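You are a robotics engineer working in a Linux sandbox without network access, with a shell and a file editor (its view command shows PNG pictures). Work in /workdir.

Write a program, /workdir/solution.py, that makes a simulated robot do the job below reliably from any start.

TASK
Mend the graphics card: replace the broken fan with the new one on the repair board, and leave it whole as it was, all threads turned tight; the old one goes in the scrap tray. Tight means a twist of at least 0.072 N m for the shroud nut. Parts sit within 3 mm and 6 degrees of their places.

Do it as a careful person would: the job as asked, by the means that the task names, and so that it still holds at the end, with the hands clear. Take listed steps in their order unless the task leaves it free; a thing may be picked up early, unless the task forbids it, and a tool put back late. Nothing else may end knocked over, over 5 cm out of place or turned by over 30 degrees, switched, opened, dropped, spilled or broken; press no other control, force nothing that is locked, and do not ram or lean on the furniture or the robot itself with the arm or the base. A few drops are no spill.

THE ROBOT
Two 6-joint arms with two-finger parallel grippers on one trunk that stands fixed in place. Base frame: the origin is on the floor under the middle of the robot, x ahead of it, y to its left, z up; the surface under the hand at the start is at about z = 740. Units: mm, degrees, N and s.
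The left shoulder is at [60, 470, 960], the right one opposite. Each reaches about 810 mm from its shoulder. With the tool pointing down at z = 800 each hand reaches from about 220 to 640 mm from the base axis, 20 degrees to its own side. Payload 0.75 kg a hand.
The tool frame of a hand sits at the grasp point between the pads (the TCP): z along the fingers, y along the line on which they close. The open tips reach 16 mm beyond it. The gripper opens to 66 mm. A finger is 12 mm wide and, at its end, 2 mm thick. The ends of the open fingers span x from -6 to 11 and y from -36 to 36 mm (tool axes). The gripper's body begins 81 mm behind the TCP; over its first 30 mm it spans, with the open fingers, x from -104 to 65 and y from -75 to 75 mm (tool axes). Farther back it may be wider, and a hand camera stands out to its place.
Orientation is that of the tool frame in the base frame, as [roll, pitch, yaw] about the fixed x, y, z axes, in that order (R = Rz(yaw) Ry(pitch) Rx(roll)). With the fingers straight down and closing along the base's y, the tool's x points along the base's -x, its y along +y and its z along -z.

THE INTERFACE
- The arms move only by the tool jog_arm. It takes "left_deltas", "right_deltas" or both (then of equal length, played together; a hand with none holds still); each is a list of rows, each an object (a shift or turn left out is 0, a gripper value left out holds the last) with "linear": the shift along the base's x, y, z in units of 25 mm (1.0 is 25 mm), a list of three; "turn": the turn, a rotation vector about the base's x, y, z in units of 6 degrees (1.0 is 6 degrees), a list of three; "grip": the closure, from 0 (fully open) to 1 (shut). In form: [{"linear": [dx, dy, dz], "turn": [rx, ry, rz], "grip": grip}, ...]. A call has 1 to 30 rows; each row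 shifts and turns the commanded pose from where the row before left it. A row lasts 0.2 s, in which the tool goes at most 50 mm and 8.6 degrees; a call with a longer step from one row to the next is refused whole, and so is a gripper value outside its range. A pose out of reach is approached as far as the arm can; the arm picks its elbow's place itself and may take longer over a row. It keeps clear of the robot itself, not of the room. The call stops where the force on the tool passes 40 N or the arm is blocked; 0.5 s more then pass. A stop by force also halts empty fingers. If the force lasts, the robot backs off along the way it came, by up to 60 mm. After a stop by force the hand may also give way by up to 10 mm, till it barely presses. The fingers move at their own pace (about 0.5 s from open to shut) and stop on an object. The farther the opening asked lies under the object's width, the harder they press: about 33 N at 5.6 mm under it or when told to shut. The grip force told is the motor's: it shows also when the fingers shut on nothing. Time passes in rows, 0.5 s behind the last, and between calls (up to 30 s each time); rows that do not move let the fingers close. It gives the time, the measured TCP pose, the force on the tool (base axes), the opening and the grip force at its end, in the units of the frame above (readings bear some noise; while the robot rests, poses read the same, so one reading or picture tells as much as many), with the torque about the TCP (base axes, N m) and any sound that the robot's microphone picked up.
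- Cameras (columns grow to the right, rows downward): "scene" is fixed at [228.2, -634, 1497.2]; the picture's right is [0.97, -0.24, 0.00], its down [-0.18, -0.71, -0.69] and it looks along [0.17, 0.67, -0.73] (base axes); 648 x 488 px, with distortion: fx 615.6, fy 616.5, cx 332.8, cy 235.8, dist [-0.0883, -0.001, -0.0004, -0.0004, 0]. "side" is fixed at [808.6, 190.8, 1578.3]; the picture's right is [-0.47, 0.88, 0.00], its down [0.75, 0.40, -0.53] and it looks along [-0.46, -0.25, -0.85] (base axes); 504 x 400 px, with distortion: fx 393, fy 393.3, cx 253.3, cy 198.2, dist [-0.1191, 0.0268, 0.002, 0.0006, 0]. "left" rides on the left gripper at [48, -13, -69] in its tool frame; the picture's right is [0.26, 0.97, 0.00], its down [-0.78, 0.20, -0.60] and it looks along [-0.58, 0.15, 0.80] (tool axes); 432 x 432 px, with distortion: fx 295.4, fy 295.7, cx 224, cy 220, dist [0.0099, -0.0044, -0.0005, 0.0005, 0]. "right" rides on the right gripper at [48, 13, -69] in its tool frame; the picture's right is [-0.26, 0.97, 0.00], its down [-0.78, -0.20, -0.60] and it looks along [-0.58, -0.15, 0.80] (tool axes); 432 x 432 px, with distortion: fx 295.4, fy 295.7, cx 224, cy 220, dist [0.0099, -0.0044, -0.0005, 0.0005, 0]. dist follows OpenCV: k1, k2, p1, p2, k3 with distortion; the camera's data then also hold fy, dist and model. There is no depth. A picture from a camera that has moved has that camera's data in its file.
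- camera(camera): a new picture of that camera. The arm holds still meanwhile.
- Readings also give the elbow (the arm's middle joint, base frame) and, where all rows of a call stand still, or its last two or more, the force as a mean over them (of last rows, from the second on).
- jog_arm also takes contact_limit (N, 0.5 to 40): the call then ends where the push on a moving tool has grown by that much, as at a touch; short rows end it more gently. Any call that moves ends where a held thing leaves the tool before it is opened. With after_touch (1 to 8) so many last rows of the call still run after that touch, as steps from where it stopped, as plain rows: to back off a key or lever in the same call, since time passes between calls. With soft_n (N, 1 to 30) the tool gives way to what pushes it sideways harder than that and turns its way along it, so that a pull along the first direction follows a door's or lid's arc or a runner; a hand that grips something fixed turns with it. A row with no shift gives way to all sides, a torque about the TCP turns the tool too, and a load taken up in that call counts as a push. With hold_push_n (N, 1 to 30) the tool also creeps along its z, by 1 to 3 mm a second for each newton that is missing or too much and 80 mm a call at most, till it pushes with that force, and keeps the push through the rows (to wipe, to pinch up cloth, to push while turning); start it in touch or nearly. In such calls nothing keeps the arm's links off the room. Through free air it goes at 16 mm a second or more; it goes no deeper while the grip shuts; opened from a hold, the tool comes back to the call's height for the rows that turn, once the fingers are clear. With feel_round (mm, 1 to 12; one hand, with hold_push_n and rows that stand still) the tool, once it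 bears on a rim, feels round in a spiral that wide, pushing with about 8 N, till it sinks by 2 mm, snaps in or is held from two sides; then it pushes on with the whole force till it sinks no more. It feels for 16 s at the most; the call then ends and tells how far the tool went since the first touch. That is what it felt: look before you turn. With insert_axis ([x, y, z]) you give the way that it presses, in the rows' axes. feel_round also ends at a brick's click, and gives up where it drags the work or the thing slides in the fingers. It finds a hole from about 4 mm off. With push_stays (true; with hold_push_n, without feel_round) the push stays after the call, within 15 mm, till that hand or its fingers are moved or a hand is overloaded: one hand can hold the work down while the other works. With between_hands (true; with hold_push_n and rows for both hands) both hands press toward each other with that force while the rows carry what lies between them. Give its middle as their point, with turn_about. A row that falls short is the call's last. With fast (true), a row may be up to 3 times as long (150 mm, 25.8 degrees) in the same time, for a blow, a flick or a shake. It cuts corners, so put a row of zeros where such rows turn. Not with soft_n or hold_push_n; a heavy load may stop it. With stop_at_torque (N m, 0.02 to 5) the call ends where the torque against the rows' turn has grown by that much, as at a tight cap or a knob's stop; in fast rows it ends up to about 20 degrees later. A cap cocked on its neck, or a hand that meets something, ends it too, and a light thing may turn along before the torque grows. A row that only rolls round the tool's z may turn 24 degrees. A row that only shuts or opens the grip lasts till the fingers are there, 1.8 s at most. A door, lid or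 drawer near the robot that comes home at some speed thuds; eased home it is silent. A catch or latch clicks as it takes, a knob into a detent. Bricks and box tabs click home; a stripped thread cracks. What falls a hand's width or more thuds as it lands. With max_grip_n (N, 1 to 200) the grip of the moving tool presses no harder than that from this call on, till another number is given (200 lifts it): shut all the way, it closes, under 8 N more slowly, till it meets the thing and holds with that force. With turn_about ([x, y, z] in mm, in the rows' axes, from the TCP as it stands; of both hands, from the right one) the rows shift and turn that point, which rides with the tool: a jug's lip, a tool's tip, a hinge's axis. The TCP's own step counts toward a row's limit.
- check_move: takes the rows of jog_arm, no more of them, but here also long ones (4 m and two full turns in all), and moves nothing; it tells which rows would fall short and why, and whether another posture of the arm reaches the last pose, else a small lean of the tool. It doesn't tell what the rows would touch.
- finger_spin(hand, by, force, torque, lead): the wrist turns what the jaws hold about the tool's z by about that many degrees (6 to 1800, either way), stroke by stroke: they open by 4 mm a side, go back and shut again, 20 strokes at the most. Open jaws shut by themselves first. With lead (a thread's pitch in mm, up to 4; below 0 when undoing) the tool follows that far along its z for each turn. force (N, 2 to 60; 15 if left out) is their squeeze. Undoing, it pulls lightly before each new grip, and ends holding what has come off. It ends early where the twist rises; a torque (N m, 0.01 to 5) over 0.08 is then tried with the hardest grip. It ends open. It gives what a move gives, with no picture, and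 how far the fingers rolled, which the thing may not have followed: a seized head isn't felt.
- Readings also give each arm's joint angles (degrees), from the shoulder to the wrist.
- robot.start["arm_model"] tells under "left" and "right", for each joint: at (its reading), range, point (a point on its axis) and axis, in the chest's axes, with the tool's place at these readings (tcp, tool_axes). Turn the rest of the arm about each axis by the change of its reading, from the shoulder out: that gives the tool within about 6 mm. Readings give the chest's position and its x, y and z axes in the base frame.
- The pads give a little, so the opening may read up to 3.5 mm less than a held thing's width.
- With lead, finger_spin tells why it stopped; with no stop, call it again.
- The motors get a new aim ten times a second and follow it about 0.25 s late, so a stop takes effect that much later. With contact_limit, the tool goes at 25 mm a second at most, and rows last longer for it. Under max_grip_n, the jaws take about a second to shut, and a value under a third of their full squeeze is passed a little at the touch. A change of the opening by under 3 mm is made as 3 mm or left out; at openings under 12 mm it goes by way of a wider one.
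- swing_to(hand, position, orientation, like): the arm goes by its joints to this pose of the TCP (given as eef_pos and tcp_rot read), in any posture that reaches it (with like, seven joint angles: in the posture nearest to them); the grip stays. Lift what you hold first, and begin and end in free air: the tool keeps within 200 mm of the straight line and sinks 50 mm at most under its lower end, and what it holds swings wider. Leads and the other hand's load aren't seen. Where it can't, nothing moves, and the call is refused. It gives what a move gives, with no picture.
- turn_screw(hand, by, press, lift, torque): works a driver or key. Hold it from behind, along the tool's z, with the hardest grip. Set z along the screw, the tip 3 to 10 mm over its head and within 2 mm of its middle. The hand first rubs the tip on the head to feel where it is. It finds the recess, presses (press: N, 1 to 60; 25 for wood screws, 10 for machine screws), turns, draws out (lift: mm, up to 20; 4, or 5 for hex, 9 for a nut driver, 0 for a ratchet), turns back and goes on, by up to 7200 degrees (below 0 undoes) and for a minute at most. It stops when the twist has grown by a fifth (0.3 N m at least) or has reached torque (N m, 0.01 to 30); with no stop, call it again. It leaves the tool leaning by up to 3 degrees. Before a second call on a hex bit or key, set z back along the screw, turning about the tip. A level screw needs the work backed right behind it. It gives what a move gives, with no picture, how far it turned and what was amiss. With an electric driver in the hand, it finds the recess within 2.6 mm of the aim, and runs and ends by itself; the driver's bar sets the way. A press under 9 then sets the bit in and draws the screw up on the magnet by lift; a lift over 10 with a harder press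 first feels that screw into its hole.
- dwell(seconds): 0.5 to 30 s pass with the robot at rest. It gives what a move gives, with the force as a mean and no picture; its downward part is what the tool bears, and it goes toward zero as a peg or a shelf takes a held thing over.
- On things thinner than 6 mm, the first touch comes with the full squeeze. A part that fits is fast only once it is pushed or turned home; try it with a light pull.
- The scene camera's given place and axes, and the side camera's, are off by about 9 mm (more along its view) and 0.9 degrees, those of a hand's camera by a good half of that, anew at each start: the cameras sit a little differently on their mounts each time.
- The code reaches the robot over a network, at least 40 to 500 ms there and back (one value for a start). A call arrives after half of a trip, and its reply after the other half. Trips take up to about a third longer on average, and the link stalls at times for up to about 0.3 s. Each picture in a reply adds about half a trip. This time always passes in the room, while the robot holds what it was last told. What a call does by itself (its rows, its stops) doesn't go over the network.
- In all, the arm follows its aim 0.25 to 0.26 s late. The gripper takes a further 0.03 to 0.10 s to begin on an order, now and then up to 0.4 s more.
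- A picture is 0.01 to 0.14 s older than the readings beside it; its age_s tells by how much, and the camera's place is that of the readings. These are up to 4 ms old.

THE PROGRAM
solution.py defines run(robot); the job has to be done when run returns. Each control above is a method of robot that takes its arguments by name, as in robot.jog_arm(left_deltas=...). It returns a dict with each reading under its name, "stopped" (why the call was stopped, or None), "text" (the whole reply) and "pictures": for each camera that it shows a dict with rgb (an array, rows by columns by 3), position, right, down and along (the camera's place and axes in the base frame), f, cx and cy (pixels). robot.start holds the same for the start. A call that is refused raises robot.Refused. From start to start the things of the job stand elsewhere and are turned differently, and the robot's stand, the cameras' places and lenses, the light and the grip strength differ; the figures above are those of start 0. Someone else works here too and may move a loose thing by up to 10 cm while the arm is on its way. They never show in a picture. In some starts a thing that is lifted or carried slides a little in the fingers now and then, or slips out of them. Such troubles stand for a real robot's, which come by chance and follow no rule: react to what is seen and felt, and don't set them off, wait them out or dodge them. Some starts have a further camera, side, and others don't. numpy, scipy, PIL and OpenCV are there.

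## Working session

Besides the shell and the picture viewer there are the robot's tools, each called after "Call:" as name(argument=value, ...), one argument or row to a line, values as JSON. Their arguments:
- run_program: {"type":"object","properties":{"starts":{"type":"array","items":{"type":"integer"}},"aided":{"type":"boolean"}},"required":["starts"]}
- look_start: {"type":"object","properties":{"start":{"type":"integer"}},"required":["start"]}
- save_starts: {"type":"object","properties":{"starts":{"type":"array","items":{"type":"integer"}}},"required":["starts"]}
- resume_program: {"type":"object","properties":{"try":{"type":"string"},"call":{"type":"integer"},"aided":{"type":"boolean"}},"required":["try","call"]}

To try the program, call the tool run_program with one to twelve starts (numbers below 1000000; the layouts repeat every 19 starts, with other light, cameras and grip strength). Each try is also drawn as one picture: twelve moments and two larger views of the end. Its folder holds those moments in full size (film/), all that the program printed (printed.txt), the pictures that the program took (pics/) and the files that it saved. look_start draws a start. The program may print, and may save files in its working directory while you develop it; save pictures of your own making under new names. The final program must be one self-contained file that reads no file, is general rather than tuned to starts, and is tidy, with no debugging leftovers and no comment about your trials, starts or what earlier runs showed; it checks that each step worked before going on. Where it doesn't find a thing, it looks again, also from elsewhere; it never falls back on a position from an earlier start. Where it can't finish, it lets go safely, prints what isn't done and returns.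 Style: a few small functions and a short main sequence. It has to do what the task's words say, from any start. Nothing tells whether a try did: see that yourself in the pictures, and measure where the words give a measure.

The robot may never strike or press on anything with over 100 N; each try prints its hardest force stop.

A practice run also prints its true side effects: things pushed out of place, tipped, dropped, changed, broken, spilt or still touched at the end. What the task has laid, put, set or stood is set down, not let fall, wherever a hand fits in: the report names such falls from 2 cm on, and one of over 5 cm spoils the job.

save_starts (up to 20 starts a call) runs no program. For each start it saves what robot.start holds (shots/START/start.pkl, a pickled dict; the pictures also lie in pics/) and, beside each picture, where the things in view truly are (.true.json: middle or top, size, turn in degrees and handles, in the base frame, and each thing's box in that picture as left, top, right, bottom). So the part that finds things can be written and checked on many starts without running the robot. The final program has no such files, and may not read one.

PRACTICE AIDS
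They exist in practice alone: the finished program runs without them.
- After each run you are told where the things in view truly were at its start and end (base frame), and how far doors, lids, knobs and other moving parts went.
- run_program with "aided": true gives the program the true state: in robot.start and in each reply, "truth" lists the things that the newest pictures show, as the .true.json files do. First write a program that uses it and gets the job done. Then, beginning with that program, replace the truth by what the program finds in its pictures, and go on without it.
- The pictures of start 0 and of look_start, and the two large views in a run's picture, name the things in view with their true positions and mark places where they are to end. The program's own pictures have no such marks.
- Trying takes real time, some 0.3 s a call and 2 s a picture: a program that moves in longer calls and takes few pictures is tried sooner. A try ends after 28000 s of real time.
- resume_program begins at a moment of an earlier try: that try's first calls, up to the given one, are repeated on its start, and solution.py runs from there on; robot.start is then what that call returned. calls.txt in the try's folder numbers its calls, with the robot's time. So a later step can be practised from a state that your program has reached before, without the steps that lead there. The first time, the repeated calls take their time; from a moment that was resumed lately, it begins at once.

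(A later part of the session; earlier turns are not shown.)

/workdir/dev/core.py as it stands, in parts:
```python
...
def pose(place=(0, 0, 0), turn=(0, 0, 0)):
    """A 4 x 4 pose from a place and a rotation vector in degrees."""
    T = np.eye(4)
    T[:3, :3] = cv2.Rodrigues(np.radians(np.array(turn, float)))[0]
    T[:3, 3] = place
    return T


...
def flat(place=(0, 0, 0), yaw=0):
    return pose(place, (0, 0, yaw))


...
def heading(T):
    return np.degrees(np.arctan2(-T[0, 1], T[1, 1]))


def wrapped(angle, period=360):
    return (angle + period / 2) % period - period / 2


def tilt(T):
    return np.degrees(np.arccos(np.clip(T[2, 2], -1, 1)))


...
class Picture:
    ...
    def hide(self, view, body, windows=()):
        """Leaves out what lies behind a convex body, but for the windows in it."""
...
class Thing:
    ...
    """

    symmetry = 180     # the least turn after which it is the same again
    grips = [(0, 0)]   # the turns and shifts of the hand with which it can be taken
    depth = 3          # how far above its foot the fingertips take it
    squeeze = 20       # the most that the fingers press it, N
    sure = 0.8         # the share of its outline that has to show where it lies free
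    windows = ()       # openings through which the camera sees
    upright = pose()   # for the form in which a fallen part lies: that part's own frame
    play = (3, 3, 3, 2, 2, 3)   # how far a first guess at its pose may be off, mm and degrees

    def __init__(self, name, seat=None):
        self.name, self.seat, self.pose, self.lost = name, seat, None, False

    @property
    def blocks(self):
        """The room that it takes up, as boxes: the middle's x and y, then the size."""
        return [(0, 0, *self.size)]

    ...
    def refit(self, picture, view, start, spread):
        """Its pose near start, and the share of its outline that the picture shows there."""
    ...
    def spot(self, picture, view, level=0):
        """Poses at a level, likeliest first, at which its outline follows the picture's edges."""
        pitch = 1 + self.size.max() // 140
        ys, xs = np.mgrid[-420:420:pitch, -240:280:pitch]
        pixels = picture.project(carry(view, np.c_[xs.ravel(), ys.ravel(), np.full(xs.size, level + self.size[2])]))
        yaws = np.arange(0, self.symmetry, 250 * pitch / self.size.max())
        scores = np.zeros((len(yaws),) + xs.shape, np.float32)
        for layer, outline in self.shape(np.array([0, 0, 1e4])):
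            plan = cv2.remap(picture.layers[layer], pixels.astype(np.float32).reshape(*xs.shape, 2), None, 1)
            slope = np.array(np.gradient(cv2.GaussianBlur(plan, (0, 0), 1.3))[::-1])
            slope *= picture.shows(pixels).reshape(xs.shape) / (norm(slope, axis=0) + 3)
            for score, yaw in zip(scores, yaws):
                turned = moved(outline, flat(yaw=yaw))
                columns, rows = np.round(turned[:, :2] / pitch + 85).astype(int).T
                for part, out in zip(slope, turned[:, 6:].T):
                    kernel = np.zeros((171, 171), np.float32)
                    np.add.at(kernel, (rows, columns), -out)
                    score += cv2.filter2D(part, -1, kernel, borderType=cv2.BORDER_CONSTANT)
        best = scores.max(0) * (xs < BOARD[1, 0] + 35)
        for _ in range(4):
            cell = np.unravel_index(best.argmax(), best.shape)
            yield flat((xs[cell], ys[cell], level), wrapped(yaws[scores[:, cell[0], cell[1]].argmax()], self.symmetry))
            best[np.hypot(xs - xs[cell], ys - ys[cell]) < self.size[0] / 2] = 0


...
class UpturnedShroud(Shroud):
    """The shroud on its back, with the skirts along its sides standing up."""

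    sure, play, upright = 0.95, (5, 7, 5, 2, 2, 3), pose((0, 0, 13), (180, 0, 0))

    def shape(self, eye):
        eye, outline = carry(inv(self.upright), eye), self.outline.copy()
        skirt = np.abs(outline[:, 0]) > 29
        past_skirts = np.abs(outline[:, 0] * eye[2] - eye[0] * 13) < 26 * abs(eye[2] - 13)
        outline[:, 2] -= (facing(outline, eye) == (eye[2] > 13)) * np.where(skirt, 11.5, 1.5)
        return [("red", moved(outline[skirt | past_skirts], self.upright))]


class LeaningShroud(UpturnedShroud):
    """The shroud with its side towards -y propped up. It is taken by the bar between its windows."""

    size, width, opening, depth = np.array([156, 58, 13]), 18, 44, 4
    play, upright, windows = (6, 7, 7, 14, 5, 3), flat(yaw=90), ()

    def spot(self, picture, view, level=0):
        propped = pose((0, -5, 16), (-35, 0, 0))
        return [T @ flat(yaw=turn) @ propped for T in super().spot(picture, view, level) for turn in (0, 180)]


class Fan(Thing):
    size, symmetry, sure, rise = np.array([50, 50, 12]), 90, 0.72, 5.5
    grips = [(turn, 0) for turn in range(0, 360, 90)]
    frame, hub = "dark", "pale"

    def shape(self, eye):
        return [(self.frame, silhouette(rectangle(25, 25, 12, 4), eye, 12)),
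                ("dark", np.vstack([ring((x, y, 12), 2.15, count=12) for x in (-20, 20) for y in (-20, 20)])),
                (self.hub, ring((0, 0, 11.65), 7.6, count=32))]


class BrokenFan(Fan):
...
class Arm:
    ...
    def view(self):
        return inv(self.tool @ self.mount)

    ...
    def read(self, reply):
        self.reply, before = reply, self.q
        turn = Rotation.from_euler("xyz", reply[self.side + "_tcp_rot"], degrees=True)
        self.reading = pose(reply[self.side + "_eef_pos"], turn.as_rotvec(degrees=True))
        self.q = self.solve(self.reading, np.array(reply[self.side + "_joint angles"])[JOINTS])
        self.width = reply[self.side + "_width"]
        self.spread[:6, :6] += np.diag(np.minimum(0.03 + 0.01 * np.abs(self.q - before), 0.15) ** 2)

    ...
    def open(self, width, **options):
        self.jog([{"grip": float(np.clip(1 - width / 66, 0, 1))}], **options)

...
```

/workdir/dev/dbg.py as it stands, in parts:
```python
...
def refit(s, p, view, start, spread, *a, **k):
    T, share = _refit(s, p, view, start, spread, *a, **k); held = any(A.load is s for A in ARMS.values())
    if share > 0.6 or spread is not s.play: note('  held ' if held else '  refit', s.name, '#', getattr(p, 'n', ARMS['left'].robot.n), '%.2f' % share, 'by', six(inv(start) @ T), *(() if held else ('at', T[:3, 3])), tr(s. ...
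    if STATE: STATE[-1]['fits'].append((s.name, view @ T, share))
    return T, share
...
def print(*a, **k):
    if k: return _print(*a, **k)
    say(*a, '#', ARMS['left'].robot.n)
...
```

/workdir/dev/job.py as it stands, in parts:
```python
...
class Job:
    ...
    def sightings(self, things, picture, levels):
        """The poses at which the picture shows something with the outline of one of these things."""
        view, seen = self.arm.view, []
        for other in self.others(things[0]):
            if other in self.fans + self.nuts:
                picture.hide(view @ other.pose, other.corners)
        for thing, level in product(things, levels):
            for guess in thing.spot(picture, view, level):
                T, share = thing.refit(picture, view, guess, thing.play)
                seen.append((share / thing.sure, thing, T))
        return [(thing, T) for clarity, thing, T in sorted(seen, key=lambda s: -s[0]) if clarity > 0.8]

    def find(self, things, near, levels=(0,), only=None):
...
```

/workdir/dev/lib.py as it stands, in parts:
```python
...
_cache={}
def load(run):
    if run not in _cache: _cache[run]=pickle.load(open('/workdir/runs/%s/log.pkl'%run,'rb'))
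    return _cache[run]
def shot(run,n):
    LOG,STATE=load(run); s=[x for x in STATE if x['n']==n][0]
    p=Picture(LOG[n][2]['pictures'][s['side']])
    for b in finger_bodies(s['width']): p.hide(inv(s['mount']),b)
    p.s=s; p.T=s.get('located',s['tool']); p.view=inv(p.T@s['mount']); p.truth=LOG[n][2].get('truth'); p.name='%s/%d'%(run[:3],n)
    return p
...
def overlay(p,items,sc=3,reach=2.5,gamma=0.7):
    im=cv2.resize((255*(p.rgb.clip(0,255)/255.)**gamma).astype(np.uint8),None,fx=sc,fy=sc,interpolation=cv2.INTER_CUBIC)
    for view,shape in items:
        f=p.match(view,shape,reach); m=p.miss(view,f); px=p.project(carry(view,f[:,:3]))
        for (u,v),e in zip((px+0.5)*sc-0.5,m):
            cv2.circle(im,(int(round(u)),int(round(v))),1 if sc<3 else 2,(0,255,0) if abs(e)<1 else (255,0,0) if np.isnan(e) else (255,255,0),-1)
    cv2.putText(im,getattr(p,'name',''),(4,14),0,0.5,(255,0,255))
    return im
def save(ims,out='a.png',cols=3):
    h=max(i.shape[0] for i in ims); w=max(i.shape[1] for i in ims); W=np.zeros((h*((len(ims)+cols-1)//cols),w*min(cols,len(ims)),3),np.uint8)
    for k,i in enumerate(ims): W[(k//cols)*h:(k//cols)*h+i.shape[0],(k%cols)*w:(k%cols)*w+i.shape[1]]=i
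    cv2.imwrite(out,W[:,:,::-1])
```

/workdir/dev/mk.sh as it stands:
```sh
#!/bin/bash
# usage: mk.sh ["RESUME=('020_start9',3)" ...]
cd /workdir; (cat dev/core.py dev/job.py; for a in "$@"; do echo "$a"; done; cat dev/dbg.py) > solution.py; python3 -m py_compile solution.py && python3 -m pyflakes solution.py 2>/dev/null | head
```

Call:
resume_program(
  try="061_start299",
  call=262,
  aided=true,
)

```text
start 299: the program ran to its end; ended at 443 s after 43 calls; force stops 0; side effects: none; picture: runs/062_start299/film.png
truly, at the start (base frame, mm): fan shroud middle [393.0, 22.0, 783.0], turned -90.0 degrees; fan middle [312.0, 219.0, 754.0], turned -142.0 degrees; fan middle [393.0, -9.0, 780.0], turned -90.0 degrees; shroud nut middle [393.0, 91.0, 799.0], turned -90.0 degrees; shroud nut middle [393.0, -47.0, 799.0], turned -90.0 degrees; broken fan middle [393.0, 53.0, 780.0], turned -90.0 degrees; scrap tray top [453.0, -213.0, 752.0], turned -90.0 degrees; scrap tray middle [453.0, -213.0, 760.0], turned -90.0 degrees; graphics card middle [389.0, 23.0, 777.0], turned -90.0 degrees; repair board middle [413.0, 22.0, 752.0], turned -90.0 degrees; graphics card leaflet middle [711.0, 21.0, 873.0], turned -87.0 degrees
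truly, at the end (base frame, mm): fan shroud middle [488.0, 21.0, 754.0], turned -91.0 degrees; fan middle [312.0, 219.0, 754.0], turned -142.0 degrees; fan middle [393.0, -9.0, 780.0], turned -90.0 degrees; shroud nut middle [392.0, 147.0, 758.0], turned -178.0 degrees; shroud nut middle [394.0, -101.0, 758.0], turned -105.0 degrees; broken fan middle [393.0, 52.0, 780.0], turned -90.0 degrees; scrap tray top [453.0, -213.0, 752.0], turned -90.0 degrees; graphics card middle [389.0, 23.0, 777.0], turned -90.0 degrees; repair board middle [413.0, 22.0, 752.0], turned -90.0 degrees; scrap tray middle [453.0, -213.0, 760.0], turned -90.0 degrees; graphics card leaflet middle [711.0, 21.0, 873.0], turned -87.0 degrees; yellow plug middle [562.0, -677.0, 745.0], turned -90.0 degrees
```

```bash
cd /workdir; ls -d runs/06[2-9]*; grep -v locate runs/062_start299/log.txt | tail -n +8 | head -24 | cut -c1-190; dev/mk.sh "RESUME=('061_start291',4)" "STOP=5" "AFTER='shroud'"
```

```text
runs/062_start299
  refit upturned shroud # 246 0.63 by [ 0.34  2.43  2.19 -0.04  0.15  0.22] at [28.34  2.43  2.19] [(415, 23, 784, -90, 24)]
  refit upturned shroud # 246 0.65 by [ 1.22  0.32 -6.52 -1.25  0.91 -0.14] at [23.22  2.32 21.48] [(415, 23, 784, -90, 24)]
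  refit leaning shroud # 248 1.00 by [-0.6  -0.89 -0.92 -0.89  0.32  0.05] at [19.84  2.82 30.05] [(415, 23, 784, -90, 24)]
  refit leaning shroud # 251 1.00 by [ 1.13 -0.24 -0.29  0.23 -0.29 -0.06] at [19.51  1.68 29.87] [(415, 23, 784, -90, 24)]
  refit leaning shroud # 254 0.89 by [ 0.51 -0.62 -0.23 -0.14  0.12 -0.16] at [18.85  1.17 29.91] [(415, 23, 784, -90, 24)]
  refit leaning shroud # 257 0.83 by [ 0.15 -0.09  0.33 -0.2   0.26  0.1 ] at [18.9   1.01 30.25] [(415, 23, 784, -90, 24)]
  held  leaning shroud # 260 0.74 by [ 0.11 -0.61 -1.05  0.1  -0.11 -0.67] [(414, 22, 784, -91, 25)]
  tips leaning shroud 8.4 sank [ 0.15 -0.2  -0.06]
  spot leaning shroud [95.  0.]
  held  leaning shroud # 264 0.75 by [ 0.09 -0.21  0.15 -1.21 -0.39 -0.08] [(409, 23, 821, -91, 1)]
  held  leaning shroud # 269 0.82 by [-0.02 -0.04  0.02 -0.34  0.17 -0.05] [(487, 25, 795, -91, 1)]
  held  leaning shroud # 272 0.70 by [ 0.04 -0.1   0.33 -0.18 -0.68 -0.22] [(484, 22, 758, -91, 1)]
pressed left # 273 load [ 96.45  -0.56   2.21   0.21  -0.13 -90.83] roll 110.3 w 15.4 z 771.5 F [-6.5, 9.8, 8.0] -0.01 [(487, 21, 755, -91, 0)]
  refit leaning shroud # 277 0.92 by [-0.45 -1.43 -2.47 -0.35 -0.61 -0.2 ] at [95.03 -0.08 -0.27] [(488, 21, 754, -91, 0)]
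  refit shroud # 282 1.00 by [-0.74 -1.   -1.09  0.34 -0.   -0.19] at [99.25  3.01 -1.09] [(488, 21, 754, -91, 0)]
  refit leaning shroud # 282 1.00 by [ -1.21  14.62 -11.07  34.54  -0.14  -0.52] at [99.37  2.8  -1.46] [(488, 21, 754, -91, 0)]
  refit leaning shroud # 282 1.00 by [  1.14  13.44 -11.74  34.99   0.48  -0.32] at [99.27  2.86 -1.32] [(488, 21, 754, -91, 0)]
  refit upturned shroud # 282 0.86 by [-0.67 -3.36  3.59 -2.71 -0.24 -0.13] at [99.3   0.64  3.59] [(488, 21, 754, -91, 0)]
  refit upturned shroud # 282 0.75 by [  3.55 -17.41 -18.48   0.08   0.08  -0.2 ] at [99.39  2.56  9.52] [(488, 21, 754, -91, 0)]
  refit shroud # 284 1.00 by [-2.27 -0.63 -0.45 -0.06  0.18 -0.04] at [96.98  2.41 -1.54] [(488, 21, 754, -91, 0)]
real 68 cpu 21.5
```

Call:
resume_program(
  try="061_start291",
  call=262,
  aided=true,
)

```text
start 291: the program ran to its end; ended at 424 s after 41 calls; force stops 0; side effects: none; picture: runs/063_start291/film.png
truly, at the start (base frame, mm): fan shroud middle [393.0, -78.0, 783.0], turned -90.0 degrees; fan middle [419.0, 149.0, 754.0], turned 145.0 degrees; fan middle [393.0, -109.0, 780.0], turned -90.0 degrees; shroud nut middle [393.0, -9.0, 799.0], turned -90.0 degrees; shroud nut middle [393.0, -147.0, 799.0], turned -90.0 degrees; broken fan middle [393.0, -47.0, 780.0], turned -90.0 degrees; scrap tray top [453.0, -313.0, 752.0], turned -90.0 degrees; graphics card middle [389.0, -77.0, 777.0], turned -90.0 degrees; repair board middle [413.0, -78.0, 752.0], turned -90.0 degrees; scrap tray middle [453.0, -313.0, 760.0], turned -90.0 degrees; graphics card leaflet middle [730.0, 15.0, 873.0], turned -104.0 degrees
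truly, at the end (base frame, mm): fan shroud middle [302.0, -78.0, 754.0], turned -89.0 degrees; fan middle [419.0, 149.0, 754.0], turned 145.0 degrees; fan middle [394.0, -109.0, 780.0], turned -89.0 degrees; shroud nut middle [468.0, -53.0, 758.0], turned -109.0 degrees; shroud nut middle [392.0, -203.0, 758.0], turned -105.0 degrees; broken fan middle [393.0, -47.0, 780.0], turned -90.0 degrees; scrap tray top [453.0, -313.0, 752.0], turned -90.0 degrees; graphics card middle [389.0, -77.0, 777.0], turned -90.0 degrees; repair board middle [413.0, -78.0, 752.0], turned -90.0 degrees; scrap tray middle [453.0, -313.0, 760.0], turned -90.0 degrees; graphics card leaflet middle [730.0, 15.0, 873.0], turned -104.0 degrees
```

```bash
cd /workdir; cp dev/core.py dev/core_v16.py; cp dev/job.py dev/job_v16.py; dev/mk.sh "DROP={'fan':.03,'nut':.03}"; df -h /workdir | tail -1
```

```text
/dev/vda        252G  4.7G   77G   6% /
```

Call:
run_program(
  starts=[315,316,317,318,319,320,321,322,323,324],
  aided=true,
)

```text
start 315: the program ran to its end; ended at 1285 s after 853 calls; force stops 0; side effects: none; picture: runs/064_start315/film.png
truly, at the start (base frame, mm): fan shroud middle [293.0, -28.0, 783.0], turned -90.0 degrees; fan middle [336.0, 174.0, 754.0], turned -84.0 degrees; fan middle [293.0, -59.0, 780.0], turned -90.0 degrees; shroud nut middle [293.0, 41.0, 799.0], turned -90.0 degrees; shroud nut middle [293.0, -97.0, 799.0], turned -90.0 degrees; broken fan middle [293.0, 3.0, 780.0], turned -90.0 degrees; scrap tray top [353.0, -263.0, 752.0], turned -90.0 degrees; scrap tray middle [353.0, -263.0, 760.0], turned -90.0 degrees; graphics card middle [289.0, -27.0, 777.0], turned -90.0 degrees; repair board middle [313.0,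 -28.0, 752.0], turned -90.0 degrees; graphics card leaflet middle [613.0, -99.0, 873.0], turned -85.0 degrees
truly, at the end (base frame, mm): fan shroud middle [292.0, -27.0, 783.0], turned -90.0 degrees; fan middle [292.0, 3.0, 780.0], turned -90.0 degrees; fan middle [293.0, -59.0, 780.0], turned -90.0 degrees; shroud nut middle [293.0, 41.0, 799.0], turned -80.0 degrees; shroud nut middle [293.0, -96.0, 799.0], turned -122.0 degrees; broken fan middle [348.0, -246.0, 758.0], turned -89.0 degrees; scrap tray top [353.0, -263.0, 752.0], turned -90.0 degrees; scrap tray middle [353.0, -263.0, 760.0], turned -90.0 degrees; graphics card middle [289.0, -26.0, 777.0], turned -90.0 degrees; repair board middle [313.0, -28.0, 752.0], turned -90.0 degrees; graphics card leaflet middle [613.0, -99.0, 873.0], turned -85.0 degrees; yellow plug middle [463.0, -727.0, 745.0], turned -90.0 degrees
DROPPED left nut at [ 38.01 116.16  35.48] [(331, 89, 758, -170, 0), (293, -97, 799, -90, 0)] # 130
dropped # 130
DROPPED broken fan at [  54.65 -218.93   48.02] [(348, -246, 758, -89, 0)] # 281
dropped # 281
DROPPED new fan at [ 39.84 190.94  34.96] [(333, 164, 754, -84, 0), (293, -58, 780, -90, 0)] # 308
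dropped # 308
DROPPED left nut at [ 2.86 69.21 51.24] [(299, 42, 806, -172, 14), (365, -102, 758, -108, 0)] # 415
dropped # 415
the toppled nut is not where it was # 441
the fingers missed the toppled nut # 495
DROPPED right nut at [ 12.19 -69.65  63.14] [(293, 41, 803, -69, 0), (306, -98, 809, -107, 6)] # 624
dropped # 624
the toppled nut is not where it was # 641

start 316: the program ran to its end; ended at 848 s after 465 calls; force stops 0; side effects: none; picture: runs/064_start316/film.png
truly, at the start (base frame, mm): fan shroud middle [393.0, -28.0, 783.0], turned -90.0 degrees; fan middle [330.0, 203.0, 754.0], turned 46.0 degrees; fan middle [393.0, -59.0, 780.0], turned -90.0 degrees; shroud nut middle [393.0, 41.0, 799.0], turned -90.0 degrees; shroud nut middle [393.0, -97.0, 799.0], turned -90.0 degrees; broken fan middle [393.0, 3.0, 780.0], turned -90.0 degrees; scrap tray top [453.0, -263.0, 752.0], turned -90.0 degrees; graphics card middle [389.0, -27.0, 777.0], turned -90.0 degrees; repair board middle [413.0, -28.0, 752.0], turned -90.0 degrees; scrap tray middle [453.0, -263.0, 760.0], turned -90.0 degrees; graphics card leaflet middle [725.0, 27.0, 873.0], turned -86.0 degrees
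truly, at the end (base frame, mm): fan shroud middle [438.0, -15.0, 773.0], turned -89.0 degrees; fan middle [393.0, 3.0, 780.0], turned 90.0 degrees; fan middle [394.0, -59.0, 780.0], turned -90.0 degrees; shroud nut middle [393.0, 94.0, 758.0], turned -169.0 degrees; shroud nut middle [393.0, -161.0, 758.0], turned -105.0 degrees; broken fan middle [437.0, -227.0, 758.0], turned -91.0 degrees; scrap tray top [453.0, -263.0, 752.0], turned -90.0 degrees; scrap tray middle [453.0, -263.0, 760.0], turned -90.0 degrees; graphics card middle [389.0, -27.0, 777.0], turned -90.0 degrees; repair board middle [413.0, -28.0, 752.0], turned -90.0 degrees; yellow plug middle [563.0, -727.0, 745.0], turned -90.0 degrees; graphics card leaflet middle [725.0, 27.0, 873.0], turned -86.0 degrees
DROPPED broken fan at [  44.93 -173.4    56.42] [(437, -227, 758, -91, 0)] # 295
dropped # 295
the shroud is not where it was # 350
stopped in row 1 (left hand): the held thing left the tool; the commanded pose is now the measured one # 381
the right arm does not get to its aim # 396
the right arm does not get to its aim # 409
the right arm does not get to its aim # 422
the right arm does not get to its aim # 435
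the right arm does not get to its aim # 448
the right arm does not get to its aim # 461
not done: install shroud # 461
not done: install left nut # 464
not done: install right nut # 464
not done: fasten right nut # 464
not done: fasten left nut # 464

start 317: the program ran to its end; ended at 1312 s after 799 calls; force stops 0; side effects: none; picture: runs/064_start317/film.png
truly, at the start (base frame, mm): fan shroud middle [393.0, -78.0, 783.0], turned -90.0 degrees; fan middle [460.0, 139.0, 754.0], turned 105.0 degrees; fan middle [393.0, -109.0, 780.0], turned -90.0 degrees; shroud nut middle [393.0, -9.0, 799.0], turned -90.0 degrees; shroud nut middle [393.0, -147.0, 799.0], turned -90.0 degrees; broken fan middle [393.0, -47.0, 780.0], turned -90.0 degrees; scrap tray top [453.0, -313.0, 752.0], turned -90.0 degrees; graphics card middle [389.0, -77.0, 777.0], turned -90.0 degrees; repair board middle [413.0, -78.0, 752.0], turned -90.0 degrees; scrap tray middle [453.0, -313.0, 760.0], turned -90.0 degrees; graphics card leaflet middle [741.0, -127.0, 873.0], turned -95.0 degrees
truly, at the end (base frame, mm): fan shroud middle [394.0, -77.0, 783.0], turned -90.0 degrees; fan middle [394.0, -48.0, 780.0], turned 90.0 degrees; fan middle [393.0, -109.0, 780.0], turned -91.0 degrees; shroud nut middle [393.0, -9.0, 799.0], turned -117.0 degrees; shroud nut middle [393.0, -147.0, 799.0], turned 99.0 degrees; broken fan middle [454.0, -313.0, 758.0], turned -90.0 degrees; scrap tray top [454.0, -313.0, 752.0], turned -90.0 degrees; scrap tray middle [454.0, -313.0, 760.0], turned -90.0 degrees; graphics card middle [389.0, -77.0, 777.0], turned -90.0 degrees; repair board middle [413.0, -78.0, 752.0], turned -90.0 degrees
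DROPPED right nut at [  1.73 -90.93  61.63] [(467, -62, 758, -105, 0), (398, -184, 756, -166, 90)] # 229
dropped # 229
DROPPED right nut at [-26.15  73.96  76.73] [(393, -9, 803, -105, 0), (346, -67, 756, 0, 90)] # 506
dropped # 506

start 318: the program ran to its end; ended at 1311 s after 586 calls; force stops 0; side effects: none; picture: runs/064_start318/film.png
truly, at the start (base frame, mm): fan shroud middle [393.0, 22.0, 783.0], turned -90.0 degrees; fan middle [312.0, 219.0, 754.0], turned -142.0 degrees; fan middle [393.0, -9.0, 780.0], turned -90.0 degrees; shroud nut middle [393.0, 91.0, 799.0], turned -90.0 degrees; shroud nut middle [393.0, -47.0, 799.0], turned -90.0 degrees; broken fan middle [393.0, 53.0, 780.0], turned -90.0 degrees; scrap tray top [453.0, -213.0, 752.0], turned -90.0 degrees; graphics card middle [389.0, 23.0, 777.0], turned -90.0 degrees; repair board middle [413.0, 22.0, 752.0], turned -90.0 degrees; scrap tray middle [453.0, -213.0, 760.0], turned -90.0 degrees
truly, at the end (base frame, mm): fan shroud middle [490.0, 82.0, 754.0], turned -90.0 degrees; fan middle [357.0, 120.0, 771.0], turned -176.0 degrees; fan middle [394.0, -9.0, 780.0], turned -90.0 degrees; shroud nut middle [395.0, 146.0, 758.0], turned -177.0 degrees; shroud nut middle [396.0, -102.0, 758.0], turned -106.0 degrees; broken fan middle [453.0, -213.0, 758.0], turned -90.0 degrees; scrap tray top [453.0, -213.0, 752.0], turned -90.0 degrees; scrap tray middle [453.0, -213.0, 760.0], turned -90.0 degrees; graphics card middle [389.0, 23.0, 777.0], turned -90.0 degrees; repair board middle [413.0, 22.0, 752.0], turned -90.0 degrees; yellow plug middle [562.0, -677.0, 745.0], turned -90.0 degrees
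DROPPED broken fan at [ 12.98 -24.32  66.58] [(406, -3, 792, -89, 0)] # 295
dropped # 295
DROPPED new fan at [-27.5   87.55  61.27] [(357, 120, 771, -176, 50), (394, -9, 780, -90, 0)] # 365
dropped # 365
the new fan is nowhere to be seen # 395
the new fan is nowhere to be seen # 426
the new fan is nowhere to be seen # 457
the new fan is nowhere to be seen # 488
the new fan is nowhere to be seen # 519
the new fan is nowhere to be seen # 550
the new fan is nowhere to be seen # 582
not done: install new fan # 582
not done: install shroud # 585
not done: install left nut # 585
not done: install right nut # 585
not done: fasten right nut # 585
not done: fasten left nut # 585

start 319: the program ran to its end; ended at 873 s after 614 calls; force stops 0; side effects: none; picture: runs/064_start319/film.png
truly, at the start (base frame, mm): fan shroud middle [343.0, 22.0, 783.0], turned -90.0 degrees; fan middle [379.0, 263.0, 754.0], turned -80.0 degrees; fan middle [343.0, -9.0, 780.0], turned -90.0 degrees; shroud nut middle [343.0, 91.0, 799.0], turned -90.0 degrees; shroud nut middle [343.0, -47.0, 799.0], turned -90.0 degrees; broken fan middle [343.0, 53.0, 780.0], turned -90.0 degrees; scrap tray top [403.0, -213.0, 752.0], turned -90.0 degrees; scrap tray middle [403.0, -213.0, 760.0], turned -90.0 degrees; graphics card middle [339.0, 23.0, 777.0], turned -90.0 degrees; repair board middle [363.0, 22.0, 752.0], turned -90.0 degrees
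truly, at the end (base frame, mm): fan shroud middle [344.0, 21.0, 783.0], turned -90.0 degrees; fan middle [343.0, 53.0, 780.0], turned -90.0 degrees; fan middle [343.0, -9.0, 780.0], turned -90.0 degrees; shroud nut middle [343.0, 91.0, 799.0], turned -179.0 degrees; shroud nut middle [343.0, -47.0, 799.0], turned -118.0 degrees; broken fan middle [406.0, -212.0, 758.0], turned -90.0 degrees; scrap tray top [403.0, -213.0, 752.0], turned -90.0 degrees; scrap tray middle [403.0, -213.0, 760.0], turned -90.0 degrees; graphics card leaflet middle [651.0, 148.0, 873.0], turned -85.0 degrees; graphics card middle [339.0, 23.0, 777.0], turned -90.0 degrees; repair board middle [363.0, 22.0, 752.0], turned -90.0 degrees; yellow plug middle [512.0, -677.0, 745.0], turned -90.0 degrees

start 320: the program ran to its end; ended at 2626 s after 1400 calls; force stops 2, the hardest at 54 N; side effects: none; picture: runs/064_start320/film.png
truly, at the start (base frame, mm): fan shroud middle [393.0, -28.0, 783.0], turned -90.0 degrees; fan middle [324.0, 187.0, 754.0], turned -175.0 degrees; fan middle [393.0, -59.0, 780.0], turned -90.0 degrees; shroud nut middle [393.0, 41.0, 799.0], turned -90.0 degrees; shroud nut middle [393.0, -97.0, 799.0], turned -90.0 degrees; broken fan middle [393.0, 3.0, 780.0], turned -90.0 degrees; scrap tray top [453.0, -263.0, 752.0], turned -90.0 degrees; graphics card middle [389.0, -27.0, 777.0], turned -90.0 degrees; repair board middle [413.0, -28.0, 752.0], turned -90.0 degrees; graphics card leaflet middle [717.0, -14.0, 873.0], turned -87.0 degrees; scrap tray middle [453.0, -263.0, 760.0], turned -90.0 degrees
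truly, at the end (base frame, mm): fan shroud middle [394.0, -26.0, 783.0], turned -89.0 degrees; fan middle [394.0, 5.0, 780.0], turned 90.0 degrees; fan middle [394.0, -57.0, 780.0], turned -90.0 degrees; shroud nut middle [394.0, 42.0, 799.0], turned 159.0 degrees; shroud nut middle [394.0, -96.0, 799.0], turned -117.0 degrees; broken fan middle [455.0, -262.0, 758.0], turned -90.0 degrees; scrap tray top [454.0, -262.0, 752.0], turned -90.0 degrees; scrap tray middle [454.0, -262.0, 760.0], turned -90.0 degrees; graphics card middle [390.0, -26.0, 777.0], turned -90.0 degrees; repair board middle [414.0, -27.0, 752.0], turned -90.0 degrees
the fingers took the broken fan too high, or too near what lies under it # 277
DROPPED broken fan at [  44.12 -170.43   56.4 ] [(437, -199, 779, -90, 0)] # 301
dropped # 301
DROPPED new fan at [-39.56 135.88  39.76] [(354, 108, 754, -176, 0), (394, -58, 780, -90, 0)] # 354
dropped # 354
DROPPED left nut at [-0.16 82.27 61.5 ] [(393, 92, 758, 169, 180), (393, -153, 758, -106, 0)] # 456
dropped # 456
the left nut does not find its thread # 548
the left nut is not where it was # 562
the left nut is nowhere to be seen # 622
the left nut is nowhere to be seen # 681
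the left nut is nowhere to be seen # 742
the right arm does not get to its aim # 809
the toppled nut is not where it was # 822
not done: install left nut # 822
the toppled nut is not where it was # 982
the right arm does not get to its aim # 987
stopped in row 6 (right hand): the force on the tool passed its limit at 46 N (the readings are from after the stop); the commanded pose is now the measured one # 1008
the left nut is not where it was # 1029
the left nut does not find its thread # 1168
DROPPED left nut at [ 1.96 89.99 61.52] [(387, 107, 756, -8, 90), (395, -96, 799, -117, 0)] # 1174
dropped # 1174
the left arm does not get to its aim # 1218

start 321: the program ran to its end; ended at 1006 s after 678 calls; force stops 0; side effects: none; picture: runs/064_start321/film.png
truly, at the start (base frame, mm): fan shroud middle [343.0, 22.0, 783.0], turned -90.0 degrees; fan middle [297.0, 249.0, 754.0], turned 96.0 degrees; fan middle [343.0, -9.0, 780.0], turned -90.0 degrees; shroud nut middle [343.0, 91.0, 799.0], turned -90.0 degrees; shroud nut middle [343.0, -47.0, 799.0], turned -90.0 degrees; broken fan middle [343.0, 53.0, 780.0], turned -90.0 degrees; scrap tray top [403.0, -213.0, 752.0], turned -90.0 degrees; scrap tray middle [403.0, -213.0, 760.0], turned -90.0 degrees; graphics card middle [339.0, 23.0, 777.0], turned -90.0 degrees; repair board middle [363.0, 22.0, 752.0], turned -90.0 degrees; graphics card leaflet middle [650.0, -80.0, 873.0], turned -87.0 degrees
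truly, at the end (base frame, mm): fan shroud middle [344.0, 21.0, 783.0], turned -90.0 degrees; fan middle [343.0, 53.0, 780.0], turned 90.0 degrees; fan middle [344.0, -9.0, 780.0], turned -90.0 degrees; shroud nut middle [343.0, 91.0, 799.0], turned -174.0 degrees; shroud nut middle [343.0, -47.0, 799.0], turned -114.0 degrees; broken fan middle [403.0, -225.0, 758.0], turned -90.0 degrees; scrap tray top [403.0, -214.0, 752.0], turned -90.0 degrees; scrap tray middle [403.0, -214.0, 760.0], turned -90.0 degrees; graphics card middle [339.0, 23.0, 777.0], turned -90.0 degrees; graphics card leaflet middle [650.0, -80.0, 873.0], turned -87.0 degrees; repair board middle [363.0, 21.0, 752.0], turned -90.0 degrees; yellow plug middle [512.0, -677.0, 745.0], turned -90.0 degrees
stopped in row 2 (left hand): the held thing left the tool; the commanded pose is now the measured one # 257
DROPPED broken fan at [  59.18 -246.79   34.39] [(403, -225, 758, -90, 0)] # 342
dropped # 342
DROPPED new fan at [-37.01 183.47  36.74] [(308, 205, 754, 95, 0), (343, -9, 780, -90, 0)] # 369
dropped # 369

start 322: the program ran to its end; ended at 1024 s after 741 calls; force stops 0; side effects: none; picture: runs/064_start322/film.png
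truly, at the start (base frame, mm): fan shroud middle [393.0, 72.0, 783.0], turned -90.0 degrees; fan middle [398.0, 269.0, 754.0], turned -97.0 degrees; fan middle [393.0, 41.0, 780.0], turned -90.0 degrees; shroud nut middle [393.0, 141.0, 799.0], turned -90.0 degrees; shroud nut middle [393.0, 3.0, 799.0], turned -90.0 degrees; broken fan middle [393.0, 103.0, 780.0], turned -90.0 degrees; scrap tray top [453.0, -163.0, 752.0], turned -90.0 degrees; graphics card middle [389.0, 73.0, 777.0], turned -90.0 degrees; scrap tray middle [453.0, -163.0, 760.0], turned -90.0 degrees; repair board middle [413.0, 72.0, 752.0], turned -90.0 degrees; graphics card leaflet middle [697.0, 120.0, 873.0], turned -86.0 degrees
truly, at the end (base frame, mm): fan shroud middle [392.0, 72.0, 783.0], turned -90.0 degrees; fan middle [392.0, 104.0, 780.0], turned -90.0 degrees; fan middle [392.0, 42.0, 780.0], turned -90.0 degrees; shroud nut middle [392.0, 142.0, 799.0], turned 158.0 degrees; shroud nut middle [392.0, 4.0, 799.0], turned -172.0 degrees; broken fan middle [454.0, -160.0, 758.0], turned -89.0 degrees; scrap tray top [453.0, -163.0, 752.0], turned -90.0 degrees; scrap tray middle [453.0, -163.0, 760.0], turned -90.0 degrees; graphics card middle [388.0, 74.0, 777.0], turned -90.0 degrees; repair board middle [413.0, 72.0, 752.0], turned -90.0 degrees; graphics card leaflet middle [697.0, 120.0, 873.0], turned -86.0 degrees; yellow plug middle [562.0, -627.0, 745.0], turned -90.0 degrees
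DROPPED right nut at [  8.35 -62.96  62.85] [(393, 199, 758, 172, 0), (399, 12, 799, -168, 0)] # 222
dropped # 222
the fingers took the broken fan too high, or too near what lies under it # 343
DROPPED broken fan at [ -23.26 -117.23   63.96] [(368, -48, 762, -93, 19)] # 370
dropped # 370
DROPPED new fan at [-0.9  30.71 33.42] [(393, 104, 780, -90, 0), (392, 42, 780, -90, 0)] # 434
dropped # 434

start 323: the program ran to its end; ended at 1081 s after 741 calls; force stops 0; side effects: none; picture: runs/064_start323/film.png
truly, at the start (base frame, mm): fan shroud middle [443.0, -28.0, 783.0], turned -90.0 degrees; fan middle [350.0, 172.0, 754.0], turned 0.0 degrees; fan middle [443.0, -59.0, 780.0], turned -90.0 degrees; shroud nut middle [443.0, 41.0, 799.0], turned -90.0 degrees; shroud nut middle [443.0, -97.0, 799.0], turned -90.0 degrees; broken fan middle [443.0, 3.0, 780.0], turned -90.0 degrees; scrap tray top [503.0, -263.0, 752.0], turned -90.0 degrees; scrap tray middle [503.0, -263.0, 760.0], turned -90.0 degrees; graphics card middle [439.0, -27.0, 777.0], turned -90.0 degrees; repair board middle [463.0, -28.0, 752.0], turned -90.0 degrees
truly, at the end (base frame, mm): fan shroud middle [443.0, -29.0, 783.0], turned -90.0 degrees; fan middle [443.0, 3.0, 780.0], turned 0.0 degrees; fan middle [443.0, -59.0, 780.0], turned -90.0 degrees; shroud nut middle [443.0, 41.0, 799.0], turned 168.0 degrees; shroud nut middle [443.0, -97.0, 799.0], turned 130.0 degrees; broken fan middle [503.0, -263.0, 758.0], turned -89.0 degrees; scrap tray top [503.0, -263.0, 752.0], turned -90.0 degrees; scrap tray middle [503.0, -263.0, 760.0], turned -90.0 degrees; graphics card middle [439.0, -27.0, 777.0], turned -90.0 degrees; repair board middle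 [463.0, -28.0, 752.0], turned -90.0 degrees; graphics card leaflet middle [744.0, 26.0, 873.0], turned -86.0 degrees; yellow plug middle [612.0, -727.0, 745.0], turned -90.0 degrees
DROPPED right nut at [  4.47 -69.94  53.68] [(443, 41, 803, -180, 0), (390, -181, 756, 39, 90)] # 441
dropped # 441
the left arm does not get to its aim # 651

start 324: the program ran to its end; ended at 987 s after 695 calls; force stops 0; side effects: none; picture: runs/064_start324/film.png
truly, at the start (base frame, mm): fan shroud middle [393.0, -28.0, 783.0], turned -90.0 degrees; fan middle [314.0, 160.0, 754.0], turned 169.0 degrees; fan middle [393.0, -59.0, 780.0], turned -90.0 degrees; shroud nut middle [393.0, 41.0, 799.0], turned -90.0 degrees; shroud nut middle [393.0, -97.0, 799.0], turned -90.0 degrees; broken fan middle [393.0, 3.0, 780.0], turned -90.0 degrees; scrap tray top [453.0, -263.0, 752.0], turned -90.0 degrees; scrap tray middle [453.0, -263.0, 760.0], turned -90.0 degrees; graphics card middle [389.0, -27.0, 777.0], turned -90.0 degrees; repair board middle [413.0, -28.0, 752.0], turned -90.0 degrees; graphics card leaflet middle [756.0, 48.0, 873.0], turned -90.0 degrees
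truly, at the end (base frame, mm): fan shroud middle [393.0, -26.0, 783.0], turned -90.0 degrees; fan middle [394.0, 4.0, 780.0], turned 180.0 degrees; fan middle [393.0, -58.0, 780.0], turned -91.0 degrees; shroud nut middle [393.0, 42.0, 799.0], turned 169.0 degrees; shroud nut middle [393.0, -96.0, 799.0], turned -117.0 degrees; broken fan middle [454.0, -260.0, 758.0], turned -90.0 degrees; scrap tray top [453.0, -262.0, 752.0], turned -90.0 degrees; scrap tray middle [453.0, -262.0, 760.0], turned -90.0 degrees; graphics card middle [389.0, -26.0, 777.0], turned -90.0 degrees; repair board middle [413.0, -27.0, 752.0], turned -90.0 degrees; yellow plug middle [563.0, -727.0, 745.0], turned -90.0 degrees
DROPPED left nut at [ -0.08 113.3   39.05] [(393, 86, 758, 179, 0), (393, -96, 799, -90, 0)] # 134
dropped # 134
DROPPED right nut at [   0.73 -116.99   37.37] [(393, 86, 758, 179, 0), (393, -145, 758, -107, 0)] # 233
dropped # 233
DROPPED broken fan at [11.95 -3.94 66.09] [(404, -13, 787, -81, 15)] # 295
dropped # 295
the fingers took the broken fan too high, or too near what lies under it # 322
```

```bash
cd /workdir; cp dev/final_051.py solution.py; grep -B8 -A16 "^stopped in row 1" runs/064_start316/log.txt | cut -c1-190; cd dev; cat > jm.py <<'E'
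import sys,glob,cv2,numpy as np
ims=[]
for a in sys.argv[1:]:
    run,lo,hi=a.split(':')
    for f in sorted(glob.glob('/workdir/runs/%s/n*.jpg'%run)):
        n=int(f[-8:-4])
        if int(lo)<=n<=int(hi): im=cv2.imread(f); cv2.putText(im,'%s %d'%(run[9:],n),(4,16),0,0.55,(255,0,255),2); ims.append(im)
cols=4; W=np.zeros((432*((len(ims)+cols-1)//cols),432*min(cols,len(ims)),3),np.uint8)
for k,i in enumerate(ims): W[k//cols*432:k//cols*432+432,k%cols*432:k%cols*432+432]=i
cv2.imwrite('/workdir/dev/o.png',W)
E
python3 jm.py 064_start316:376:396 064_start318:366:376
```

```text
  locate left # 370 False 19 0.70 1 jump [0. 0. 0. 0. 0. 0.]
  refit shroud # 370 1.00 by [-0.07 -0.    0.05 -0.02  0.11  0.1 ] at [75.17 21.15 -0.21] [(469, -7, 754, -89, 0)]
  held  shroud # 373 1.00 by [-0.04 -0.07  0.6   0.09 -0.01 -0.43] [(470, -7, 755, -90, 0)]
  tips shroud 1.9 sank [ 0.6  -0.21  1.29]
  held  shroud # 376 0.98 by [-0.05  0.    0.02 -0.08  0.11 -0.08] [(469, -6, 789, -90, 1)]
  locate left # 376 False 29 0.88 1 jump [0. 0. 0. 0. 0. 0.]
  # 381 jog_arm {} ['stopped in row 1 (left hand): the held thing left the tool; the commanded pose is now the measured one']
  HELD [-0.14 19.99 88.18] (3, 25) [-48.1  -13.09  -1.29]
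stopped in row 1 (left hand): the held thing left the tool; the commanded pose is now the measured one # 381
pressed left # 383 tool [47.69 33.   93.39] roll 44.9 w 30.4 z 841.4 F [0.8, -0.5, -4.7] 0.04 []
  refit shroud # 388 0.75 by [ 1.09 -0.76  1.77 -1.33 -0.25  0.3 ] at [  87.09 -240.76    1.77] [(438, -15, 773, -89, 44)]
  refit shroud # 388 0.61 by [ 0.25  0.25 -0.25  2.2  -0.78  1.3 ] at [  78.25 -201.75   27.75] [(438, -15, 773, -89, 44)]
  refit shroud # 388 0.61 by [-4.05  0.66 -2.43  0.56 -0.33 -0.18] at [  35.95 -201.34   25.57] [(438, -15, 773, -89, 44)]
  refit leaning shroud # 388 0.94 by [-5.19  0.9   4.32 -8.32 -1.06  0.71] at [40.24 11.2  19.02] [(438, -15, 773, -89, 44)]
  refit leaning shroud # 388 0.99 by [  3.01  17.95 -13.72  -8.8   -0.06   1.8 ] at [39.82 12.98 22.47] [(438, -15, 773, -89, 44)]
  refit leaning shroud # 390 0.93 by [-0.19  0.11 -0.77  1.1  -0.31 -0.6 ] at [39.36 13.17 21.84] [(438, -15, 773, -89, 44)]
  HELD [ 43.96  13.08 122.84] (3, 40) [ 11.58  12.12 -28.99] [ 10.5   13.36 -16.67] [12.26 16.69  3.29] [ 10.22  14.82 -12.67]
the right arm does not get to its aim # 396
  refit leaning shroud # 402 0.99 by [ 4.23  0.26  5.74 -7.92 -0.73  0.99] at [40.49 13.77 20.56] [(438, -15, 773, -89, 44)]
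  refit leaning shroud # 402 1.00 by [ -1.62  20.85 -13.38  -8.02  -0.92   0.78] at [40.41 13.6  21.08] [(438, -15, 773, -89, 44)]
  refit leaning shroud # 404 0.95 by [ 2.03 -1.28 -1.32  0.7  -0.16 -0.24] at [38.61 11.54 21.  ] [(438, -15, 773, -89, 44)]
  HELD [ 43.07  11.79 122.03] (3, 40) [11.81 17.65  3.33] [12.31 15.58 -2.18] [13.5  16.12 -3.61] [13.16 15.53  4.38]
the right arm does not get to its aim # 409
  refit leaning shroud # 415 0.99 by [ 4.44  1.14  5.08 -8.23 -0.86  0.85] at [38.83 13.57 19.51] [(438, -15, 773, -89, 44)]
  refit leaning shroud # 415 0.99 by [ -3.37  20.07 -15.14  -8.35  -1.08   0.62] at [38.77 13.36 20.09] [(438, -15, 773, -89, 44)]
```

View /workdir/dev/o.png

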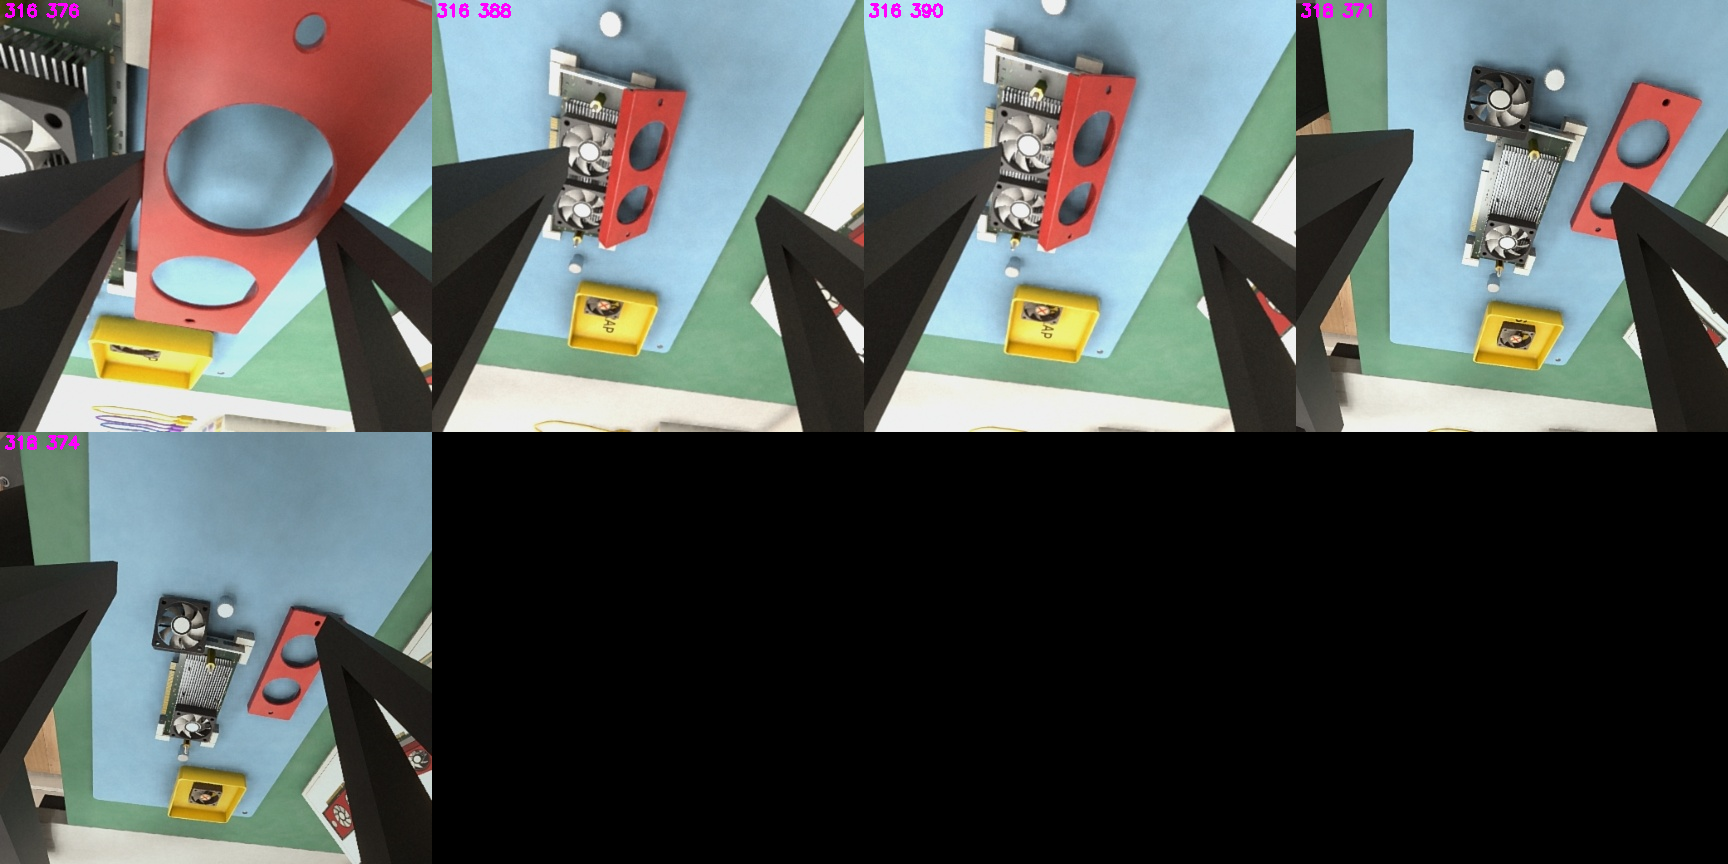

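```bash
cd /workdir/dev; grep -c "out of reach" ../runs/064_start316/log.txt; python3 - <<'E'
import numpy as np
w=np.array([393+44+200*np.sin(np.radians(14)),-28+13,748+123+194]); print('stretch',np.linalg.norm(w-(60,-470,960))/584)
s=open('core.py').read()
s=s.replace("    play = (3, 3, 3, 2, 2, 3)   # how far a first guess at its pose may be off, mm and degrees\n","")
s=s.replace("    upright = pose()   #","    props = ()         # the turns at which it can come to lean against something\n    upright = pose()   #")
s=s.replace('''            yield flat((xs[cell], ys[cell], level), wrapped(yaws[scores[:, cell[0], cell[1]].argmax()], self.symmetry))
''','''            T = flat((xs[cell], ys[cell], level), wrapped(yaws[scores[:, cell[0], cell[1]].argmax()], self.symmetry))
            yield from [T] + [T @ flat(yaw=turn) @ pose((0, -5, 16), (-35, 0, 0)) for turn in self.props]
''')
s=s.replace("sure, play, upright = 0.95, (5, 7, 5, 2, 2, 3), pose","sure, upright = 0.95, pose")
a=s.index("    play, upright, windows ="); b=s.index("class Fan(Thing)")
s=s[:a]+"    upright, props, windows = flat(yaw=90), (0, 180), ()\n\n\n"+s[b:]
s=s.replace("    grips = [(turn, 0) for turn in range(0, 360, 90)]\n    frame,","    props = range(0, 360, 90)\n    grips = [(turn, 0) for turn in props]\n    frame,")
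open('core.py','w').write(s)
s=open('job.py').read()
s=s.replace('''                T, share = thing.refit(picture, view, guess, thing.play)
                seen.append((share / thing.sure, thing, T))
        return [(thing, T) for clarity, thing, T in sorted(seen, key=lambda s: -s[0]) if clarity > 0.8]
''','''                leaning = tilt(guess) > 1
                T, share = thing.refit(picture, view, guess, (6, 7, 7, 14, 5, 3) if leaning else (3, 3, 3, 2, 2, 3))
                if share > 0.8 * thing.sure:
                    seen.append((share / thing.sure - 0.15 * leaning, thing, T))
        return [(thing, T) for _, thing, T in sorted(seen, key=lambda s: -s[0])]
''')
open('job.py','w').write(s)
s=open('dbg.py').read()
s=s.replace("spread is not s.play:","spread not in ((6, 7, 7, 14, 5, 3), (3, 3, 3, 2, 2, 3)):")
open('dbg.py','w').write(s)
E
cat > t87.py <<'E'
from lib import *
from lib import _cache
import time
ims=[]
for run,ns,th in (('064_start318',(371,374),Fan('f')),('064_start322',(376,),BrokenFan('b')),('064_start324',(301,),BrokenFan('b')),('064_start321',(375,),Fan('f'))):
    LOG,STATE=load(run)
    for n in ns:
        n=min(s['n'] for s in STATE if s['n']>=n-1)
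        p=shot(run,n); t=time.process_time(); res=[]
        p.hide(p.view@p.s['things']['good fan'],th.corners)
        for level in (0,26):
            for g in th.spot(p,p.view,level):
                l=tilt(g)>1; T,sh=th.refit(p,p.view,g,(6,7,7,14,5,3) if l else (3,3,3,2,2,3)); res.append((sh,level,l,T))
        print(run,n,'%.0fs'%(time.process_time()-t)); res.sort(key=lambda r:-r[0])
        for sh,level,l,T in res[:4]: print('    %.2f lvl %d %s at %s tilt %.0f head %.0f'%(sh,level,l,T[:3,3],tilt(T),heading(T)))
        ims.append(overlay(p,[(p.view@res[0][3],th.shape)],2)[:420,200:620])
    _cache.clear()
save(ims,'o.png',5)
E
timeout 560 python3 t87.py
```

```text
0
stretch 1.0816197741576328
064_start318 371 17s
    0.96 lvl 0 True at [-34.34  94.05  18.41] tilt 49 head 4
    0.94 lvl 26 True at [-34.27  94.33  19.55] tilt 50 head 4
    0.89 lvl 0 False at [  63.17 -240.49   -0.28] tilt 0 head 0
    0.85 lvl 0 True at [  61.66 -232.74    4.63] tilt 1 head -180
064_start318 374 17s
    0.83 lvl 0 False at [  63.35 -237.27   -0.74] tilt 1 head -0
    0.82 lvl 0 True at [  63.25 -237.02   -0.57] tilt 1 head -0
    0.81 lvl 0 True at [  62.47 -234.48    0.52] tilt 3 head -91
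    0.75 lvl 0 True at [-33.56 100.59  13.85] tilt 11 head 96
064_start322 376 18s
    0.94 lvl 0 True at [ -24.82 -118.53   12.14] tilt 20 head 176
    0.93 lvl 26 True at [ -25.15 -118.57   13.65] tilt 23 head 176
    0.88 lvl 0 True at [ -23.58 -120.24   11.75] tilt 13 head 85
    0.78 lvl 0 True at [ -25.95 -121.58   14.37] tilt 9 head -93
064_start324 301 18s
    0.97 lvl 26 True at [12.28 11.51 32.99] tilt 15 head 8
    0.96 lvl 0 True at [12.36 12.2  31.72] tilt 14 head 8
    0.96 lvl 26 True at [12.26 11.82 32.52] tilt 14 head -82
    0.96 lvl 0 True at [12.39 12.8  30.72] tilt 13 head -82
064_start321 375 17s
    0.96 lvl 0 False at [-36.74 182.57  -0.13] tilt 0 head 5
    0.94 lvl 0 True at [-36.86 183.24   1.42] tilt 2 head -175
    0.94 lvl 0 True at [-36.76 182.52   0.63] tilt 2 head 5
    0.89 lvl 0 True at [-35.67 182.81   1.03] tilt 6 head 96
```

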